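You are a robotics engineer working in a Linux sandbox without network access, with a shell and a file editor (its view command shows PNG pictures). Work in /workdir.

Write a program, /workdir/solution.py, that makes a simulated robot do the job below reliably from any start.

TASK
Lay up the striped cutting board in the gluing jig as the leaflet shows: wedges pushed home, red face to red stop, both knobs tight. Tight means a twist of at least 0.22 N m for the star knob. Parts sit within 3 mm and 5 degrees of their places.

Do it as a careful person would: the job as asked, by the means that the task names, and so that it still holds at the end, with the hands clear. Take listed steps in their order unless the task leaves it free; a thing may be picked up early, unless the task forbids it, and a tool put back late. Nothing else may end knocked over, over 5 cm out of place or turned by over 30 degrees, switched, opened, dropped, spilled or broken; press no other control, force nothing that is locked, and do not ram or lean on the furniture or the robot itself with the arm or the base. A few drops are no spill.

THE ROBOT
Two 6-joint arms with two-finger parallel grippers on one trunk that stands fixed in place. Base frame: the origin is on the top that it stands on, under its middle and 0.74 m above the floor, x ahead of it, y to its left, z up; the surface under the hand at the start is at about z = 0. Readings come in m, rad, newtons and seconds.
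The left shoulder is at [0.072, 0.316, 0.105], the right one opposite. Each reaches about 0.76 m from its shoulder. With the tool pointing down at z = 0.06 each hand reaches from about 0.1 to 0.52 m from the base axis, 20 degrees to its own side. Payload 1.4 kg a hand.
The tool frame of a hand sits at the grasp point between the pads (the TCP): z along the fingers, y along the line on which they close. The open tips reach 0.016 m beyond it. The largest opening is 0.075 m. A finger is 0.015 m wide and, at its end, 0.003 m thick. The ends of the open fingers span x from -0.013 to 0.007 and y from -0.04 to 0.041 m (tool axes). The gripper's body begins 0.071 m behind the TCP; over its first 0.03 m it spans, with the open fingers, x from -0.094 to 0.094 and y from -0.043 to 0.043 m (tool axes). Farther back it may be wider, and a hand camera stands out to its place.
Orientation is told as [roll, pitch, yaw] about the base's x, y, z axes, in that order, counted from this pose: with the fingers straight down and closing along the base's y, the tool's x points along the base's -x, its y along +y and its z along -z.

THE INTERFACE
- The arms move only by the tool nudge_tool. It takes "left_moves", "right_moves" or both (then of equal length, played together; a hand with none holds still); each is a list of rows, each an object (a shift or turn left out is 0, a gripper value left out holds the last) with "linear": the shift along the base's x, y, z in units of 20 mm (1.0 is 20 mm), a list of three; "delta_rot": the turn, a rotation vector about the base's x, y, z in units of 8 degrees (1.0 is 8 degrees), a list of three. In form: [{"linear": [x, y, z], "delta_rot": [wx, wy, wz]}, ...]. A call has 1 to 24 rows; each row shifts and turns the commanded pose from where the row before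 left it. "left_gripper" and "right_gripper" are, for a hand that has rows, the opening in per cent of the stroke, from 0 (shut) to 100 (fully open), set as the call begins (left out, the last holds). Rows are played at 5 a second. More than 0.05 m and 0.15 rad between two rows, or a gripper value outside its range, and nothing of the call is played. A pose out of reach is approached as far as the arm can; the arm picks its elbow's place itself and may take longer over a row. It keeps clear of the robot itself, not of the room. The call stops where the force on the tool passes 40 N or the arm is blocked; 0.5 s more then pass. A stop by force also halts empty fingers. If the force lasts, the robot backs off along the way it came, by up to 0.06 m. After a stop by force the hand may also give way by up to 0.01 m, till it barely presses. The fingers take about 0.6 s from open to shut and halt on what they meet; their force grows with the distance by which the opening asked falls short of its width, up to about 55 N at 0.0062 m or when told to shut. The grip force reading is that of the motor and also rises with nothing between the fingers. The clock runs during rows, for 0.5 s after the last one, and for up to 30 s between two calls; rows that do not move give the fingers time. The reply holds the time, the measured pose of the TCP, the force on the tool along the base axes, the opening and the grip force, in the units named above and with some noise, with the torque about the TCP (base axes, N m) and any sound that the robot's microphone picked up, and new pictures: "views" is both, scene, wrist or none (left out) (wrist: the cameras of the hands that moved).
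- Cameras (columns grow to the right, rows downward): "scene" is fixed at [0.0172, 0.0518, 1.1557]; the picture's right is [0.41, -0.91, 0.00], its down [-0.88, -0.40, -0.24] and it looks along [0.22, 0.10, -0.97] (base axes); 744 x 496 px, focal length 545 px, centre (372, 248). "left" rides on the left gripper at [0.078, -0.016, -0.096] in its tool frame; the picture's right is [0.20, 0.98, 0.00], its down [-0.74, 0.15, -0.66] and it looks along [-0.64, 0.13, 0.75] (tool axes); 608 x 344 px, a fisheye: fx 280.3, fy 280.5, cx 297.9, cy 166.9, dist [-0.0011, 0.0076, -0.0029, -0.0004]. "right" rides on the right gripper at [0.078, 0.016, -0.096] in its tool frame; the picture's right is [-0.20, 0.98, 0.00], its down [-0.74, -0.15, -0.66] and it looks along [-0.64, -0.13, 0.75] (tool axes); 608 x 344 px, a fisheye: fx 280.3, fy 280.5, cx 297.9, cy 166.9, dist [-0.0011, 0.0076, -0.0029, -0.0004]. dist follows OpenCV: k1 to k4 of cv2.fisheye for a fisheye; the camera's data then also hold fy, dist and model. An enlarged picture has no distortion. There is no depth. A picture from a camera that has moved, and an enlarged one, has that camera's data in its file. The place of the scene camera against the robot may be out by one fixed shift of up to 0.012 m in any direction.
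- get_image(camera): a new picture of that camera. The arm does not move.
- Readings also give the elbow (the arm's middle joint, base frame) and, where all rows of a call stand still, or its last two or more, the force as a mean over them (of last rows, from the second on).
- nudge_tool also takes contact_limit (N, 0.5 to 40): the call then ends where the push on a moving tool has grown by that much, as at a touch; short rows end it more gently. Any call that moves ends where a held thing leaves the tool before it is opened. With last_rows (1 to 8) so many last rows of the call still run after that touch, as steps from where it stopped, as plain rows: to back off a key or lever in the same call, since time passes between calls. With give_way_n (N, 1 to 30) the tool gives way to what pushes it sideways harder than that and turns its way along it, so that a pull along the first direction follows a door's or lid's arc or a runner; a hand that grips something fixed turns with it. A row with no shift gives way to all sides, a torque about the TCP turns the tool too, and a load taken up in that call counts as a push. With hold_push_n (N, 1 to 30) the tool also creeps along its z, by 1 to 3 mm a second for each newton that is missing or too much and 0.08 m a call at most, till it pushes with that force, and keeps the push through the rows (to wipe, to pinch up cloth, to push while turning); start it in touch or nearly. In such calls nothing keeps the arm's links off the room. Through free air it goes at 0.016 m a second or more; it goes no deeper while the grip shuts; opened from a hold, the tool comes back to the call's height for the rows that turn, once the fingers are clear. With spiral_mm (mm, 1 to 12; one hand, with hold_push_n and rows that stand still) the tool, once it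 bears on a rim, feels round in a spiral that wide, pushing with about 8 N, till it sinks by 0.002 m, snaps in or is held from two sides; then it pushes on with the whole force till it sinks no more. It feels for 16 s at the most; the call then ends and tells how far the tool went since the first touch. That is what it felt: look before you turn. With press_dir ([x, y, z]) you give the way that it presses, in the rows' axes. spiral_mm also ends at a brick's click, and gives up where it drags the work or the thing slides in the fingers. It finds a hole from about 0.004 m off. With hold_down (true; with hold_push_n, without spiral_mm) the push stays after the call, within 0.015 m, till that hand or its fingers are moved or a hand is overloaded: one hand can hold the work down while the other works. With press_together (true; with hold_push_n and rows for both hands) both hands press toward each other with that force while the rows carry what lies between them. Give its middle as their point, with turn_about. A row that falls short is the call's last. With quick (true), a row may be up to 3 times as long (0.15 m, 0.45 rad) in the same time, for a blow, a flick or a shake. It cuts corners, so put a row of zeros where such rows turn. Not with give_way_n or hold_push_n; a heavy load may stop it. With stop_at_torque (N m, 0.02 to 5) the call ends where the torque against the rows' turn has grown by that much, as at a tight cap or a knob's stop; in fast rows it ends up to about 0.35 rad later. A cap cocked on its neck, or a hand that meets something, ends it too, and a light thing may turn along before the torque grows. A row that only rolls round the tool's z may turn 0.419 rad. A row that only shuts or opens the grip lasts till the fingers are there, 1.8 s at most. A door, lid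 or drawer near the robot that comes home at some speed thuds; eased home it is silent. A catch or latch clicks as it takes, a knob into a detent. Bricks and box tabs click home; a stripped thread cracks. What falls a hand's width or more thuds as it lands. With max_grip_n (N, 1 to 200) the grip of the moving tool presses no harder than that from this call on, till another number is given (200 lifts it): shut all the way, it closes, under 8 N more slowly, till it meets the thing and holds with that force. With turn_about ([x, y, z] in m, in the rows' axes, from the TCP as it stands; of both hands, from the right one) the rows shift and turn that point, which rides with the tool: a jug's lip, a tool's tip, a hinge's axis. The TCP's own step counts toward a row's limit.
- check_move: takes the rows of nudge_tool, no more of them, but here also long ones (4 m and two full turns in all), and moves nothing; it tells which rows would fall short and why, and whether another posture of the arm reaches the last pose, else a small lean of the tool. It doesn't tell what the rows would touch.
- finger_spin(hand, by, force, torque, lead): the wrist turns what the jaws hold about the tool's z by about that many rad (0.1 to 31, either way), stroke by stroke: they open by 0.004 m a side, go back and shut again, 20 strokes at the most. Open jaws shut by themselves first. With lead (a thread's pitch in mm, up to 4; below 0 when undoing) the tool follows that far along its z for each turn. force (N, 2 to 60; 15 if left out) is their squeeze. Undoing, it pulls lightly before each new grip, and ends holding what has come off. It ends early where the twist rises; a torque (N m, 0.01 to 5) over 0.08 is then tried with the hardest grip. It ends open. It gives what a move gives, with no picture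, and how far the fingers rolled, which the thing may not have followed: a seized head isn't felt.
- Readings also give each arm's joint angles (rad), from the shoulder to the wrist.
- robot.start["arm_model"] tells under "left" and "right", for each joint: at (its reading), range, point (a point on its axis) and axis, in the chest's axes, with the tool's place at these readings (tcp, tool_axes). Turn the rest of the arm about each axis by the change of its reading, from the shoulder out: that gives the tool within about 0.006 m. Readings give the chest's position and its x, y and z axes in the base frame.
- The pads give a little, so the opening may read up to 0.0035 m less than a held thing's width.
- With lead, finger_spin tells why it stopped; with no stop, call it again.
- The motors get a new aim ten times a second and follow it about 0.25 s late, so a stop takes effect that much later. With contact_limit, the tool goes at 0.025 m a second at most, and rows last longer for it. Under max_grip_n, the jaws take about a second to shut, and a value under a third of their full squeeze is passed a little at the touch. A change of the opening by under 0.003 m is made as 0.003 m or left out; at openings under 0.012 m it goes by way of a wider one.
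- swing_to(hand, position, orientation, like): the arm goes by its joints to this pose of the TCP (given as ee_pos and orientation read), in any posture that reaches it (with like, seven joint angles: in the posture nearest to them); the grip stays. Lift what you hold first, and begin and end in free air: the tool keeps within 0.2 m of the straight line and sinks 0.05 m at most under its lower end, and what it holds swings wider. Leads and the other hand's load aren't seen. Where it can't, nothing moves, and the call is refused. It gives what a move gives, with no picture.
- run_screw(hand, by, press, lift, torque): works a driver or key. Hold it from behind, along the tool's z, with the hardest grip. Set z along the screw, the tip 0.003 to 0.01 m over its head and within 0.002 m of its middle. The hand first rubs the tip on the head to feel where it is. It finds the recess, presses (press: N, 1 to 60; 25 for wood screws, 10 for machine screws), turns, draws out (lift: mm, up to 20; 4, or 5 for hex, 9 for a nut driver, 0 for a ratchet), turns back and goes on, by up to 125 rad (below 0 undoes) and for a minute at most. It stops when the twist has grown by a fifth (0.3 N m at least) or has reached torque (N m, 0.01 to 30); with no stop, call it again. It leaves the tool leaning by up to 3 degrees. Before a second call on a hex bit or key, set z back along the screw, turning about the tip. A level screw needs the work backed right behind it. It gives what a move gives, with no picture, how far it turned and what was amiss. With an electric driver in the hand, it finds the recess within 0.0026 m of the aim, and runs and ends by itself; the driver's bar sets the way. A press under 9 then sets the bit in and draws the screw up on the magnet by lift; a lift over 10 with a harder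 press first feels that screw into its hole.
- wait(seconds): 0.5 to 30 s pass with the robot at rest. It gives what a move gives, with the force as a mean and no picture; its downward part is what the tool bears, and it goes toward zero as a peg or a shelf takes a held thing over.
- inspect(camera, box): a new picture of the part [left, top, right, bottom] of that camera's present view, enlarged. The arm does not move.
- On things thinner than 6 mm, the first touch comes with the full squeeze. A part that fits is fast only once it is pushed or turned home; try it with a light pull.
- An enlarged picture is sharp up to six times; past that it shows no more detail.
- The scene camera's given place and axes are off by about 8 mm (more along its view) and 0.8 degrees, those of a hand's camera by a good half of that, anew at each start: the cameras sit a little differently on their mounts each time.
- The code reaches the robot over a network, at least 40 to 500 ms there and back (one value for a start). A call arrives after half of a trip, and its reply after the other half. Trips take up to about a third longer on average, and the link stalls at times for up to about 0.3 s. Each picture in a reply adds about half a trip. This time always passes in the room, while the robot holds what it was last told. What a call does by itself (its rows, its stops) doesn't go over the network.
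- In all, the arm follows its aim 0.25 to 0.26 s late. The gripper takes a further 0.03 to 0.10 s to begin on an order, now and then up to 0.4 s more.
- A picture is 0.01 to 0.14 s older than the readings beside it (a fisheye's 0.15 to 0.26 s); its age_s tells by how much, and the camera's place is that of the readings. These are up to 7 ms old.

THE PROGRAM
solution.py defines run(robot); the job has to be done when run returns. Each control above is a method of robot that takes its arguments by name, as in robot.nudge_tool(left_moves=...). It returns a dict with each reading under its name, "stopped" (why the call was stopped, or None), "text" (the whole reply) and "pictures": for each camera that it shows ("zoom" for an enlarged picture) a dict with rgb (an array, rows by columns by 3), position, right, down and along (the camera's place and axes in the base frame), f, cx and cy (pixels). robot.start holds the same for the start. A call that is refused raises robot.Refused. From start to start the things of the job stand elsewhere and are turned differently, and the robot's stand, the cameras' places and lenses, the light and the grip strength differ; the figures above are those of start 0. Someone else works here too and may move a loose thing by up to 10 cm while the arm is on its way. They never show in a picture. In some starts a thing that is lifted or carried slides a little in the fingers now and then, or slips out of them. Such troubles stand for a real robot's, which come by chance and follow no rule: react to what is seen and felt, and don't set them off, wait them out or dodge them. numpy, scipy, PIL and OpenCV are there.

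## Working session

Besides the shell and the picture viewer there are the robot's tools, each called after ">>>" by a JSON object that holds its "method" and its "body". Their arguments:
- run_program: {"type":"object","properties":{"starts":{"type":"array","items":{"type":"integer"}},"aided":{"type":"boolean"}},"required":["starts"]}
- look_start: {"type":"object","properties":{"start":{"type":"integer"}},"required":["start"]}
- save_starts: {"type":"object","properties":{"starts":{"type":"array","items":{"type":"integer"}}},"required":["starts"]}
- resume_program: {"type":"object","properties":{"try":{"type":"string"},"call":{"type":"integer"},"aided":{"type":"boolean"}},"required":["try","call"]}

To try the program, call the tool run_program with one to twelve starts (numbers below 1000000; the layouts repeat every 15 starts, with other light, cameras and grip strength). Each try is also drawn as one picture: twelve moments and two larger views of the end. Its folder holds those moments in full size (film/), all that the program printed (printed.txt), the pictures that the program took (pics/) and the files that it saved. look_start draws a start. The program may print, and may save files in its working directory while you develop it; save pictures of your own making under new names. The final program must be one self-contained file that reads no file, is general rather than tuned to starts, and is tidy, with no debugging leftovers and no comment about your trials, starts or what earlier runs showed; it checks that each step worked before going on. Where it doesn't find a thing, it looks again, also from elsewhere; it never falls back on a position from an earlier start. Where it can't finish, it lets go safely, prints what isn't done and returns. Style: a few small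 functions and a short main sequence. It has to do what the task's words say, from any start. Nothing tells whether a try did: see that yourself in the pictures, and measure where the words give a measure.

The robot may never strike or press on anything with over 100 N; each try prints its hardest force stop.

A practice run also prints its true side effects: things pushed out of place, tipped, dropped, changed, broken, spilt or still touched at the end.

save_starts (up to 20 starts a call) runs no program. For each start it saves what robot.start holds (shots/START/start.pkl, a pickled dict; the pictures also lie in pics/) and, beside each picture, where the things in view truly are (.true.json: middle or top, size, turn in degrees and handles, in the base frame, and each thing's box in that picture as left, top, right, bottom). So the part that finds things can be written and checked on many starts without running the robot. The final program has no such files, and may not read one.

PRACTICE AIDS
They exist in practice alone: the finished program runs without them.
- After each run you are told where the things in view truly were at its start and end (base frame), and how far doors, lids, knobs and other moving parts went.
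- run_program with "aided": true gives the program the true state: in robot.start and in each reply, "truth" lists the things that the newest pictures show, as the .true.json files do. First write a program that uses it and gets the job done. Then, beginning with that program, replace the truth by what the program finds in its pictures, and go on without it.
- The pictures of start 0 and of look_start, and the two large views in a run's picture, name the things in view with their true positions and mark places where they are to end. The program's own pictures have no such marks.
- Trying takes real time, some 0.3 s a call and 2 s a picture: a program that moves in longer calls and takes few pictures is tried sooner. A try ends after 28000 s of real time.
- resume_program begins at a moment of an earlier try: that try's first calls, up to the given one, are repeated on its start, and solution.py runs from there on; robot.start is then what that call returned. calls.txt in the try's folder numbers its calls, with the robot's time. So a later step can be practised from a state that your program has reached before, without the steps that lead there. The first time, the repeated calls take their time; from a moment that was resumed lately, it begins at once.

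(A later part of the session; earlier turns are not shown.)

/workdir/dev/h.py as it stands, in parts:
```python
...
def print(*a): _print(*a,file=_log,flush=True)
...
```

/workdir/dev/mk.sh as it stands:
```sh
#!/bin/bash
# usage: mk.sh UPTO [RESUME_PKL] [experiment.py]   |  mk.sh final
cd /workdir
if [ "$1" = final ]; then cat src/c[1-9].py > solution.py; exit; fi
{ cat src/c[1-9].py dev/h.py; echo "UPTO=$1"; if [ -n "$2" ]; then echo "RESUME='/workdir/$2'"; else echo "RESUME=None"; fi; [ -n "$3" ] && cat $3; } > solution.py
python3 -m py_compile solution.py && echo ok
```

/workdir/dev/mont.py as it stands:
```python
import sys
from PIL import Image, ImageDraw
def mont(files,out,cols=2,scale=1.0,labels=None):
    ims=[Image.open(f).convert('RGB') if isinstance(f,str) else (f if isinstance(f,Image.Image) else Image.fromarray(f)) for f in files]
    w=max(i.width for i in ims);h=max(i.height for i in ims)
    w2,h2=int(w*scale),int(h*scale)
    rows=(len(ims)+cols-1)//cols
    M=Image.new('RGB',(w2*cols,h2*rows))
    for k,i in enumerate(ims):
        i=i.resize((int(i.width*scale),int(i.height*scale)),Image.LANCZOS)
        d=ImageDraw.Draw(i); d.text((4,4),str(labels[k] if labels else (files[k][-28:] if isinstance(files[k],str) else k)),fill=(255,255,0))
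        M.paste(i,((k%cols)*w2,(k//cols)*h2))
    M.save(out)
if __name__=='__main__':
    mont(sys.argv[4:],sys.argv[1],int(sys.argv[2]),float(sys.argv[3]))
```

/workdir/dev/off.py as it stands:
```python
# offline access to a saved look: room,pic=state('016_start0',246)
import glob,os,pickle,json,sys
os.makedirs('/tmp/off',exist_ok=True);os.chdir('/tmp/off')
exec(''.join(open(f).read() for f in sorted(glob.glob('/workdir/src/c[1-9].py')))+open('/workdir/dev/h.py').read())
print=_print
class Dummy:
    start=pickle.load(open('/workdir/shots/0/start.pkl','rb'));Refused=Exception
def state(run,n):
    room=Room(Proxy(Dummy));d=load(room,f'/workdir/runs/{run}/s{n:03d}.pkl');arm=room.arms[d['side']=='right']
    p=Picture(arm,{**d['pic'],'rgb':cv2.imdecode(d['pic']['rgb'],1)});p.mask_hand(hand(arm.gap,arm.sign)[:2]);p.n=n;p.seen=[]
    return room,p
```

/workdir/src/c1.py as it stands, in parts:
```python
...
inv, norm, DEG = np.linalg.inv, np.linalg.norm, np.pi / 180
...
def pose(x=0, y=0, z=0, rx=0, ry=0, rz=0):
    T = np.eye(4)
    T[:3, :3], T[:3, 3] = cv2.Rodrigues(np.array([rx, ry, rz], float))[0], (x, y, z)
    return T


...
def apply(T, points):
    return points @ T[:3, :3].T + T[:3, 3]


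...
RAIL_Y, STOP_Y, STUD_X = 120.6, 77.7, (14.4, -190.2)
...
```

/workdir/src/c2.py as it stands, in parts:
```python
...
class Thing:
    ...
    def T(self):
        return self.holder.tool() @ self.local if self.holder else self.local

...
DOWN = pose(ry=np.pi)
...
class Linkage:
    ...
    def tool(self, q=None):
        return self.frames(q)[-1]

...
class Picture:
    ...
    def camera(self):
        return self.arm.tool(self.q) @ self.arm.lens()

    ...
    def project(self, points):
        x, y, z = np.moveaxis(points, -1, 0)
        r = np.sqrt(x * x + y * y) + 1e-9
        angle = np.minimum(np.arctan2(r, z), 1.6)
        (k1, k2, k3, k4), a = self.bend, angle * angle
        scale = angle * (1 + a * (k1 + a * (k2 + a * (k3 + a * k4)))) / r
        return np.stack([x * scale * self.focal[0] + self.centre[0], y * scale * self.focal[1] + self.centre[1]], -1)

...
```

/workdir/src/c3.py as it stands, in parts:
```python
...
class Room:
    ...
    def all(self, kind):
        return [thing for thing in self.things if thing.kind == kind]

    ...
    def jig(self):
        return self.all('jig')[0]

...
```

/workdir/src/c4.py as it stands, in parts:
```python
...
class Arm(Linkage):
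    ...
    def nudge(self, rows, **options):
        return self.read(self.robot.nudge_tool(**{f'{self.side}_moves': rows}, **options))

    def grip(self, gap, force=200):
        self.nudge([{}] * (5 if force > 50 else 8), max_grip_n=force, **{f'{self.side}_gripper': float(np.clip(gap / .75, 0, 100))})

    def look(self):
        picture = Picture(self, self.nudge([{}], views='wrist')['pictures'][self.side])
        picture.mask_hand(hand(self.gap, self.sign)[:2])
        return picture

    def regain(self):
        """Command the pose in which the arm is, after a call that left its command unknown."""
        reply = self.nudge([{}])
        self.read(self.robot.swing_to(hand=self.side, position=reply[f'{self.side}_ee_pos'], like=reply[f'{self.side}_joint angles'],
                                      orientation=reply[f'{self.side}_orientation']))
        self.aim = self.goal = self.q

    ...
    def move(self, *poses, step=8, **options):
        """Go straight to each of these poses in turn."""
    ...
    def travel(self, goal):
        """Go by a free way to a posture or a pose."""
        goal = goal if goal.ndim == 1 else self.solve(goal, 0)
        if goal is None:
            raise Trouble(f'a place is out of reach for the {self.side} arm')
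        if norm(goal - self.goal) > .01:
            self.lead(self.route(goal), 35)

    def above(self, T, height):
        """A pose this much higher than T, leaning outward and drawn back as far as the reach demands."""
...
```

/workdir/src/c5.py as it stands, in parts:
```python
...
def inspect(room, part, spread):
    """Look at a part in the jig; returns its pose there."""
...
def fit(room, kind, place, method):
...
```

```bash
cd /workdir; grep -E "TRUE|^defl|stopped|TEXT \['|click|crack" runs/024_start0/log.txt | cut -c1-210
```

```text
defl -0.93 gap 36.6 [0.11, -0.22, 0.11]
   TRUE [([0.247, 0.23, 0.089], 169.0)] F [2.3, -1.4, 2.3] [0.15, -0.14, 0.11] q5 -31.8 defl -0.81 gap 36.6 14.2
defl -1.21 gap 36.6 [0.04, -0.22, 0.07]
defl -1.21 gap 36.6 [0.09, -0.21, 0.09]
defl -0.69 gap 36.6 [0.03, -0.08, 0.05]
defl -1.38 gap 36.7 [0.02, -0.12, 0.06]
   TRUE [([0.247, 0.23, 0.088], 49.0)] F [2.8, -1.7, 2.8] [0.09, -0.04, 0.11] q5 -31.3 defl -1.32 gap 36.7 11.3
defl -1.38 gap 36.7 [0.11, -0.26, 0.11]
defl -1.61 gap 36.7 [0.08, 0.01, 0.08]
defl -1.38 gap 36.7 [0.06, -0.02, 0.07]
defl -1.32 gap 36.9 [0.09, -0.12, 0.09]
   TRUE [([0.247, 0.23, 0.086], -70.0)] F [3.1, -1.9, 1.2] [0.08, -0.04, 0.11] q5 -31.5 defl -1.09 gap 36.9 11.6
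defl -1.60 gap 36.6 [-0.01, -0.22, 0.1]
defl -1.60 gap 36.7 [-0.09, 0.08, 0.09]
defl -1.49 gap 36.7 [0.11, 0.05, 0.09]
defl -2.00 gap 36.7 [0.01, -0.21, 0.08]
   TRUE [([0.247, 0.23, 0.084], 170.0)] F [2.2, -1.7, 2.4] [0.1, -0.08, 0.05] q5 -30.7 defl -1.89 gap 36.7 10.7
defl -2.11 gap 36.7 [0.12, -0.17, 0.12]
  #580 1475.6 nudge {'left_moves': 24, 'stop_at_torque': 0.15} [0.2468, 0.2227, 0.0939] F [0.0, 0.5, -0.3] gap 0.0369 stopped in row 21 (left hand): the torque grew by the amount asked; the commanded pose is no
     TEXT ['stopped in row 21 (left hand): the torque grew by the amount asked; the commanded pose is now the measured one']
the left arm stopped: stopped in row 21 (left hand): the torque grew by the amount asked; the commanded pose is now the measured one
   TRUE [([0.247, 0.23, 0.084], -57.0)] F [-0.6, 0.3, 0.7] [-0.07, 0.1, -0.07] q5 -20.0 defl -0.23 gap 36.7 11.1
   TRUE [([0.247, 0.23, 0.084], -57.0)] F [0.9, 0.1, 0.2] [-0.16, 0.34, 0.05] q5 -19.8 defl 0.00 gap 36.2 51.5
   TRUE [([0.247, 0.23, 0.084], -59.0)] F [0.6, -2.2, 1.0] [0.17, -0.49, 0.13] q5 -20.8 defl -1.67 gap 36.2 52.4
   TRUE [([0.247, 0.23, 0.084], -61.0)] F [2.2, -1.9, 0.9] [0.17, -0.36, 0.14] q5 -23.0 defl -1.54 gap 36.2 51.9
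   TRUE [([0.247, 0.23, 0.084], -64.0)] F [1.1, -2.2, 0.5] [0.1, -0.53, 0.14] q5 -24.8 defl -1.76 gap 36.0 51.9
   TRUE [([0.247, 0.23, 0.084], -66.0)] F [0.7, -1.9, 0.9] [0.19, -0.42, 0.16] q5 -26.7 defl -1.93 gap 36.0 52.0
   TRUE [([0.247, 0.23, 0.084], -69.0)] F [-0.6, -1.9, 1.6] [0.2, -0.7, 0.19] q5 -28.7 defl -1.99 gap 36.0 51.3
   TRUE [([0.247, 0.23, 0.084], -71.0)] F [1.3, -2.7, 0.6] [0.38, -0.61, 0.19] q5 -31.0 defl -1.77 gap 36.0 51.6
   TRUE [([0.247, 0.23, 0.084], -74.0)] F [0.9, -0.2, 0.3] [-0.08, -0.4, 0.11] q5 -33.0 defl -1.84 gap 36.0 52.0
   TRUE [([0.247, 0.23, 0.084], -77.0)] F [1.8, -0.9, 1.0] [0.09, -0.21, 0.17] q5 -35.7 defl -1.23 gap 36.0 51.2
   TRUE [([0.247, 0.23, 0.084], -79.0)] F [2.0, -0.3, 0.9] [-0.11, -0.4, 0.15] q5 -37.4 defl -1.61 gap 36.0 51.4
   TRUE [([0.247, 0.23, 0.084], -82.0)] F [1.4, -1.4, 0.1] [0.03, -0.53, 0.13] q5 -39.5 defl -1.65 gap 36.0 51.4
   TRUE [([0.247, 0.23, 0.084], -84.0)] F [0.5, 0.0, 1.4] [-0.09, -0.65, 0.17] q5 -41.3 defl -1.93 gap 36.0 51.2
   TRUE [([0.247, 0.23, 0.084], -86.0)] F [0.6, -0.8, 1.2] [-0.12, -0.62, 0.17] q5 -43.1 defl -2.28 gap 36.0 51.1
   TRUE [([0.247, 0.23, 0.084], -89.0)] F [0.6, -0.1, 1.8] [-0.05, -0.52, 0.2] q5 -45.0 defl -2.52 gap 36.0 51.4
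   TRUE [([0.247, 0.23, 0.084], -92.0)] F [2.6, -2.0, 1.9] [-0.01, -0.29, 0.2] q5 -47.6 defl -2.03 gap 36.0 51.4
```

```bash
cd /workdir
ls runs/00[23]_start0/pics | tr '\n' ' '; ls pics | head; cat dev/leaf.py | head -20
```

```text
runs/002_start0/pics: 000_left.json 000_left.png 000_right.json 000_right.png 000_scene.json 000_scene.png 001_zoom.json 001_zoom.png 002_zoom.json 002_zoom.png 003_zoom.json 003_zoom.png 004_zoom.json 004_zoom.png 005_zoom.json 005_zoom.png 006_zoom.json 006_zoom.png 007_zoom.json 007_zoom.png  runs/003_start0/pics: 000_left.json 000_left.png 000_right.json 000_right.png 000_scene.json 000_scene.png 003_left.json 003_left.png 005_left.json 005_left.png 006_left.json 006_left.png 007_left.json 007_left.png 009_left.json 009_left.png 010_zoom.json 010_zoom.png 011_zoom.json 011_zoom.png 012_left.json 012_left.png 014_left.json 014_left.png 015_left.json 015_left.png 019_left.json 019_left.png 020_left.json 020_left.png 023_left.json 023_left.png exec(open('dev/vt.py').read().split("if __name__")[0])
CT={**pickle.load(open('dev/camtruth0.pkl','rb')),**pickle.load(open('dev/camtruth1.pkl','rb'))}
ims=[]
for s in(5,8,10):
    T=[T for k,T in things(s) if k=='leaflet'][0];print([t['size'] for t in TR.truth(s) if t['name']=='leaflet'])
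    for i,sd,q,gap,p in survey_log(s):
        if sd=='left' and abs(q[0]+.8)<.1 or sd=='right' and q[0]>.8:
            F=Filter();a=Linkage(F,sd);a.q,a.gap=q,gap;pic=Picture(a,p);C=CT[s,i][0].copy();C[:3,3]*=1000
            ims.append(draw(pic,[(SHAPES['leaflet'],inv(C)@T)]))
mont(ims,'dev/m1.png',2)
```

```bash
cd /workdir && cat > dev/x1.py <<'E'
def experiment(room):
    arm=room.left;L=room.all('leaflet')[0].T
    face=lambda y,h:apply(L,np.array([-96+142*h,y,266*h]))
    arm.travel(arm.above(pose(*face(0,.35))@pose(-95,0,45)@pose(ry=-.25)@DOWN,0));pic=arm.look()
    for i,(y,h) in enumerate(((-50,.46),(-150,.46),(150,.17),(50,.17),(-50,.17),(-150,.17))):
        u=pic.project(apply(inv(pic.camera()),face(y,h)));b=np.r_[u-55,u+55].clip(0,(608,344,608,344)).astype(int).tolist()
        z=arm.robot.inspect(camera='left',box=b)['pictures']['zoom'];cv2.imwrite('z%d.png'%i,z['rgb'][...,::-1])
E
dev/mk.sh 8 runs/014_start0/c0.pkl dev/x1.py
```

```text
ok
```

>>> {"method": "resume_program", "body": {"try": "014_start0", "call": 33}}

```text
start 0: the program ran to its end; ended at 91 s after 8 calls; force stops 0; side effects: none; picture: runs/025_start0/film.png
truly, at the start (base frame, m): cherry strip middle [0.308, 0.511, 0.015], turned -74.0 degrees; maple strip middle [0.231, -0.075, 0.015], turned 96.0 degrees; walnut strip middle [0.142, 0.052, 0.015], turned -89.0 degrees; padauk strip middle [0.232, 0.544, 0.015], turned -91.0 degrees; maple strip middle [0.521, 0.519, 0.015], turned 179.0 degrees; cherry strip middle [0.188, 0.405, 0.015], turned 88.0 degrees; wedge middle [0.453, -0.183, 0.033], turned -151.0 degrees; wedge middle [0.409, -0.042, 0.033], turned 90.0 degrees; oak caul middle [0.334, -0.06, 0.013], turned 0.0 degrees; star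 knob middle [0.387, -0.244, 0.012], turned 105.0 degrees; star knob middle [0.495, -0.294, 0.012], turned -11.0 degrees; lid middle [0.637, -0.26, 0.088], turned -90.0 degrees; hand cleaner tub middle [0.637, -0.26, 0.045], turned -90.0 degrees
truly, at the end (base frame, m): cherry strip middle [0.308, 0.511, 0.015], turned -74.0 degrees; maple strip middle [0.231, -0.075, 0.015], turned 96.0 degrees; walnut strip middle [0.142, 0.052, 0.015], turned -89.0 degrees; padauk strip middle [0.232, 0.544, 0.015], turned -91.0 degrees; maple strip middle [0.521, 0.519, 0.015], turned 179.0 degrees; cherry strip middle [0.188, 0.405, 0.015], turned 88.0 degrees; wedge middle [0.453, -0.183, 0.033], turned -151.0 degrees; wedge middle [0.409, -0.042, 0.033], turned 90.0 degrees; oak caul middle [0.334, -0.06, 0.013], turned 0.0 degrees; star knob middle [0.387, -0.244, 0.012], turned 105.0 degrees; star knob middle [0.495, -0.294, 0.012], turned -11.0 degrees; leaflet middle [0.594, 0.2, 0.133], turned -95.0 degrees; narrow rail middle [0.172, -0.691, 0.01], turned -89.0 degrees; wide rail middle [0.172, -0.774, 0.01], turned -91.0 degrees; narrow rail middle [0.172, -0.862, 0.01], turned -88.0 degrees
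fitted 0 calls 41 cpu 1
```

```bash
cd /workdir && python3 dev/mont.py dev/m1.png 3 .75 runs/025_start0/z?.png
```

```text
(no output)
```

View /workdir/dev/m1.png

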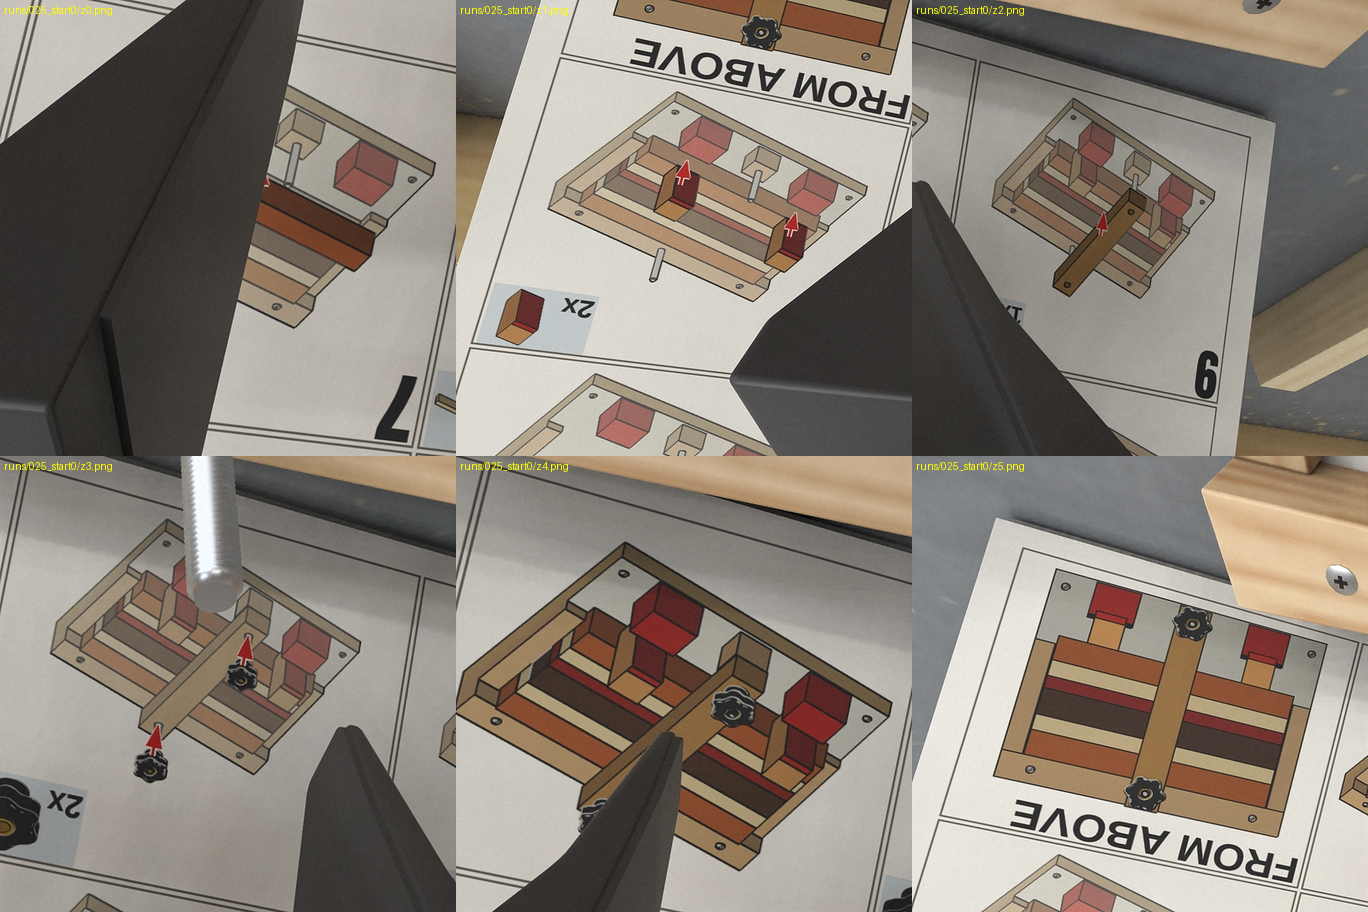

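```bash
cd /workdir && python3 -c "
import cv2
im=cv2.imread('runs/025_start0/z4.png')[::-1,::-1];im=cv2.resize(im[40:520],None,fx=2.2,fy=2.2,interpolation=cv2.INTER_CUBIC);cv2.imwrite('dev/m1.png',im);print(im.shape)"
```

```text
(1056, 1338, 3)
```

View /workdir/dev/m1.png

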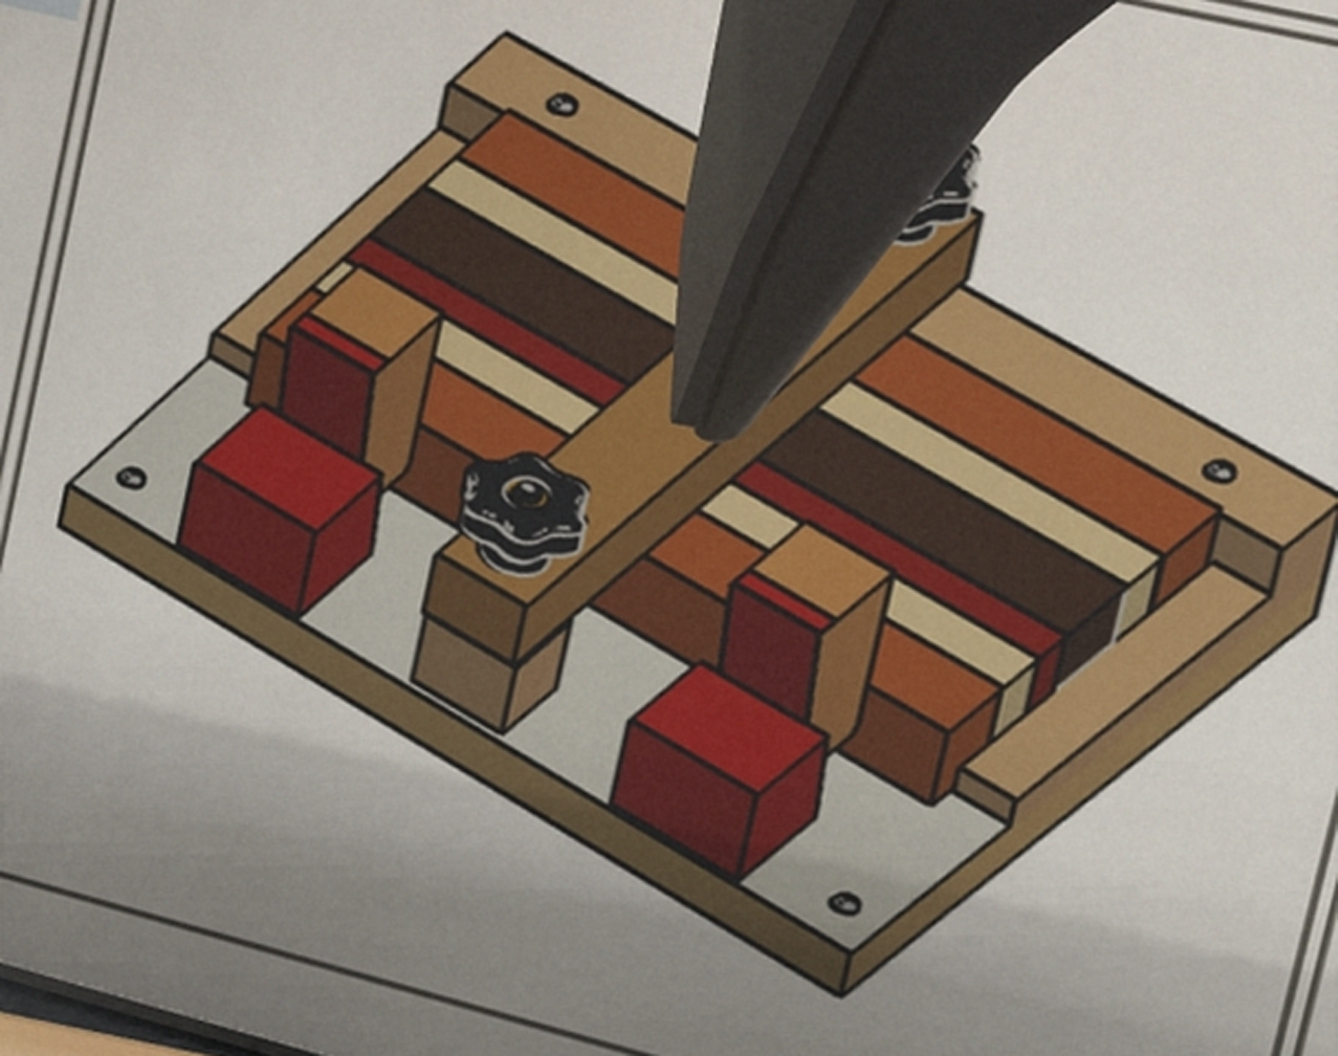

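```bash
cd /workdir && cat > dev/t5.py <<'E'
import numpy as np
from scipy.optimize import least_squares
np.set_printoptions(precision=1,suppress=True)
def pts(p):
    xb,xf,fz,wy,wz,sy,sw,sx0,sx1,sz,kx,cx0,cx1,W,pz=p
    K=[((xb,W,18),(69,485)),((xb,W,pz),(60,525)),((xb,-W,18),(848,953)),((xb,-W,pz),(841,995)),((xf,W,fz),(506,33)),((0,W,fz),(449,83)),((0,-W,fz),(1284,547)),((xf,-W,pz),(1315,617)),
    ((0,120,48),(511,110)),((0,-120,48),(1221,509)),((-136,-120,48),(947,731)),((-136,-120,18),(933,803)),((-136,120,48),(263,335)),((-136,120,18),(248,402)),((-108,-120,48),(1000,687)),((-28,-120,48),(1161,556)),((-28,120,48),(458,159)),((-46,120,48),(426,188)),
    ((-136,-wy+15,wz+65),(806,524)),((-136,-wy-15,wz+65),(893,575)),((-174,-wy-15,wz+65),(822,630)),((-174,-wy+15,wz+65),(733,580)),((-136,-wy-15,wz),(857,724)),
    ((-136,wy+15,wz+65),(359,267)),((-136,wy-15,wz+65),(441,316)),((-174,wy-15,wz+65),(373,375)),((-174,wy+15,wz+65),(292,327)),((-136,wy-15,wz),(409,467)),
    ((sx1,-sy+sw,sz),(702,663)),((sx1,-sy-sw,sz),(828,738)),((sx0,-sy-sw,sz),(756,793)),((sx0,-sy+sw,sz),(631,720)),((sx0,-sy+sw,18),(611,803)),((sx0,-sy-sw,18),(738,878)),
    ((sx1,sy+sw,sz),(262,407)),((sx1,sy-sw,sz),(382,478)),((sx0,sy-sw,sz),(315,533)),((sx0,sy+sw,sz),(196,462)),((sx0,sy-sw,18),(299,615)),
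    ((kx,0,97),(527,490)),((cx0,16,73),(441,553)),((cx0,-16,73),(526,604)),((cx0,-16,48),(516,663)),((cx1,-16,73),(982,214))]
    return np.array([k[0] for k in K],float),np.array([k[1] for k in K],float)
p0=np.array([-210,30,45,78,25,78,22,-207,-170,54,-189,-207,31,140,0.])
X,u=pts(p0);H=np.c_[X,np.ones(len(X))];M0=np.r_[np.linalg.lstsq(H,u,rcond=None)[0].T.ravel(),0,0,0]
def res(v):
    X,u=pts(v[11:]);M=np.r_[v[:8],v[8:11]*1e-4,1].reshape(3,4);q=np.c_[X,np.ones(len(X))]@M.T;return (q[:,:2]/q[:,2:]-u).ravel()
r=least_squares(res,np.r_[M0,p0]);C=np.linalg.inv(r.jac.T@r.jac)*r.fun.var()
for n,a,s in zip('xb xf fz wy wz sy sw sx0 sx1 sz kx cx0 cx1 W pz'.split(),r.x[11:],np.sqrt(np.diag(C))[11:]): print(n,'%.1f+-%.1f'%(a,s),end='; ')
print(r.fun.std())
E
python3 dev/t5.py
```

```text
xb -208.8+-0.6; xf 29.1+-0.6; fz 47.0+-0.4; wy 78.4+-0.2; wz 30.0+-0.4; sy 78.4+-0.2; sw 21.9+-0.1; sx0 -206.0+-0.5; sx1 -169.1+-0.5; sz 53.1+-0.4; kx -186.4+-0.7; cx0 -205.0+-0.5; cx1 33.1+-0.7; W 140.5+-0.2; pz -0.3+-0.5; 1.385392747046527
```

```bash
cd /workdir
cat > dev/x1.py <<'E'
def tru(a,name='knob'):
    r=a.nudge([{}]*3);print('   T','F',r['left_contact_force'],r['left_moment'],'q5 %.1f yaw %.1f defl %.2f gap %.1f'%(a.q[5]/DEG,r['left_orientation'][2]/DEG,(a.aim-a.q)[5]/DEG,a.gap),[l for l in r['text'].split('\n') if not l.startswith(('left','right','chest','time'))]);return r
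def experiment(room):
    arm=room.left;arm.robot.n=613;arm.regain()
    at=lambda turn,z:room.jig.T@pose(STUD_X[1]+.7,0,z,rz=turn*DEG)@pose(z=24)@DOWN
    for k in range(3):
        t0=np.arctan2(*(-arm.tool()[1::-1,0]))/DEG
        for t in np.arange(t0-8,-85,-8):
            arm.move(at(t,71));tru(arm)
        r=arm.nudge([{}],views='wrist');print('TRUE',[(t['centre'],t['yaw']) for t in r['truth'] if 'knob' in t['name']])
        arm.grip(54);arm.move(at(0,71),at(t+120,71),step=30);arm.grip(0)
E
dev/mk.sh 8 runs/024_start0/k2.pkl dev/x1.py
```

```text
ok
```

>>> {"method": "resume_program", "body": {"try": "024_start0", "call": 613, "aided": true}}

```text
start 0: the program ran to its end; ended at 1523 s after 4 calls; force stops 0; side effects: none; picture: runs/026_start0/film.png
truly, at the start (base frame, m): cherry strip middle [0.308, 0.511, 0.015], turned -74.0 degrees; maple strip middle [0.231, -0.075, 0.015], turned 96.0 degrees; walnut strip middle [0.142, 0.052, 0.015], turned -89.0 degrees; padauk strip middle [0.232, 0.544, 0.015], turned -91.0 degrees; maple strip middle [0.521, 0.519, 0.015], turned 179.0 degrees; cherry strip middle [0.188, 0.405, 0.015], turned 88.0 degrees; wedge middle [0.453, -0.183, 0.033], turned -151.0 degrees; wedge middle [0.409, -0.042, 0.033], turned 90.0 degrees; oak caul middle [0.334, -0.06, 0.013], turned 0.0 degrees; star knob middle [0.387, -0.244, 0.012], turned 105.0 degrees; star knob middle [0.495, -0.294, 0.012], turned -11.0 degrees; lid middle [0.637, -0.26, 0.088], turned -90.0 degrees; hand cleaner tub middle [0.637, -0.26, 0.045], turned -90.0 degrees
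truly, at the end (base frame, m): cherry strip middle [0.421, 0.229, 0.033], turned 90.0 degrees; maple strip middle [0.398, 0.231, 0.033], turned 90.0 degrees; walnut strip middle [0.374, 0.229, 0.033], turned -90.0 degrees; padauk strip middle [0.353, 0.23, 0.033], turned 90.0 degrees; maple strip middle [0.337, 0.231, 0.033], turned 90.0 degrees; cherry strip middle [0.314, 0.229, 0.033], turned -90.0 degrees; wedge middle [0.281, 0.305, 0.054], turned -90.0 degrees; wedge middle [0.281, 0.15, 0.053], turned -90.0 degrees; oak caul middle [0.347, 0.229, 0.061], turned 90.0 degrees; star knob middle [0.247, 0.23, 0.084], turned -92.0 degrees; star knob middle [0.495, -0.294, 0.012], turned -11.0 degrees; narrow rail middle [0.172, -0.691, 0.01], turned -89.0 degrees; leaflet middle [0.594, 0.2, 0.133], turned -95.0 degrees; wide rail middle [0.172, -0.774, 0.01], turned -91.0 degrees; narrow rail middle [0.172, -0.862, 0.01], turned -88.0 degrees
FAIL UnboundLocalError("cannot access local variable 't' where it is not associated with a value")
fitted 9 calls 617 cpu 0
```

```bash
cd /workdir && ls . src dev runs && wc -l src/* && cat dev/mk.sh
```

```text
.:
__pycache__
dev
pics
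runs
shots
solution.py
src
start0

dev:
campose.pkl
campose.py
campose2.py
camtruth.py
camtruth0.pkl
camtruth1.pkl
col.pkl
colstats.py
e1.py
e2.py
e3.py
e4.py
e5.py
errmodel.py
errmodel2.py
exp_base.py
fingfit.py
fingfit2.py
h.py
jigfit.py
kin.py
lag.py
lay.py
leaf.py
lg.sh
m1.png
m2.png
m3.png
mall.sh
mk.sh
mock.py
mockx.py
mont.py
notes0.pkl
notes12.pkl
notes14.pkl
notes8.pkl
notes9.pkl
o1
o2
off.py
scale.py
sn.py
st.py
stiff.py
t1.py
t2.py
t3.py
t4.py
t5.py
truth.py
vis0.py
vt.py
x1.py

runs:
002_start0
003_start0
004_start14
004_start4
004_start8
005_start14
005_start4
005_start8
006_start14
007_start0
007_start1
007_start2
007_start3
007_start4
007_start5
007_start6
007_start7
008_start10
008_start11
008_start12
008_start13
008_start14
008_start7
008_start8
008_start9
009_start0
010_start0
011_start0
012_start0
013_start0
014_start0
015_start0
016_start0
017_start0
018_start0
019_start0
020_start0
021_start0
022_start0
023_start0
024_start0
025_start0
026_start0

src:
c1.py
c2.py
c3.py
c4.py
c5.py
  204 src/c1.py
  373 src/c2.py
  111 src/c3.py
  164 src/c4.py
  369 src/c5.py
 1221 total
#!/bin/bash
# usage: mk.sh UPTO [RESUME_PKL] [experiment.py]   |  mk.sh final
cd /workdir
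if [ "$1" = final ]; then cat src/c[1-9].py > solution.py; exit; fi
{ cat src/c[1-9].py dev/h.py; echo "UPTO=$1"; if [ -n "$2" ]; then echo "RESUME='/workdir/$2'"; else echo "RESUME=None"; fi; [ -n "$3" ] && cat $3; } > solution.py
python3 -m py_compile solution.py && echo ok
```

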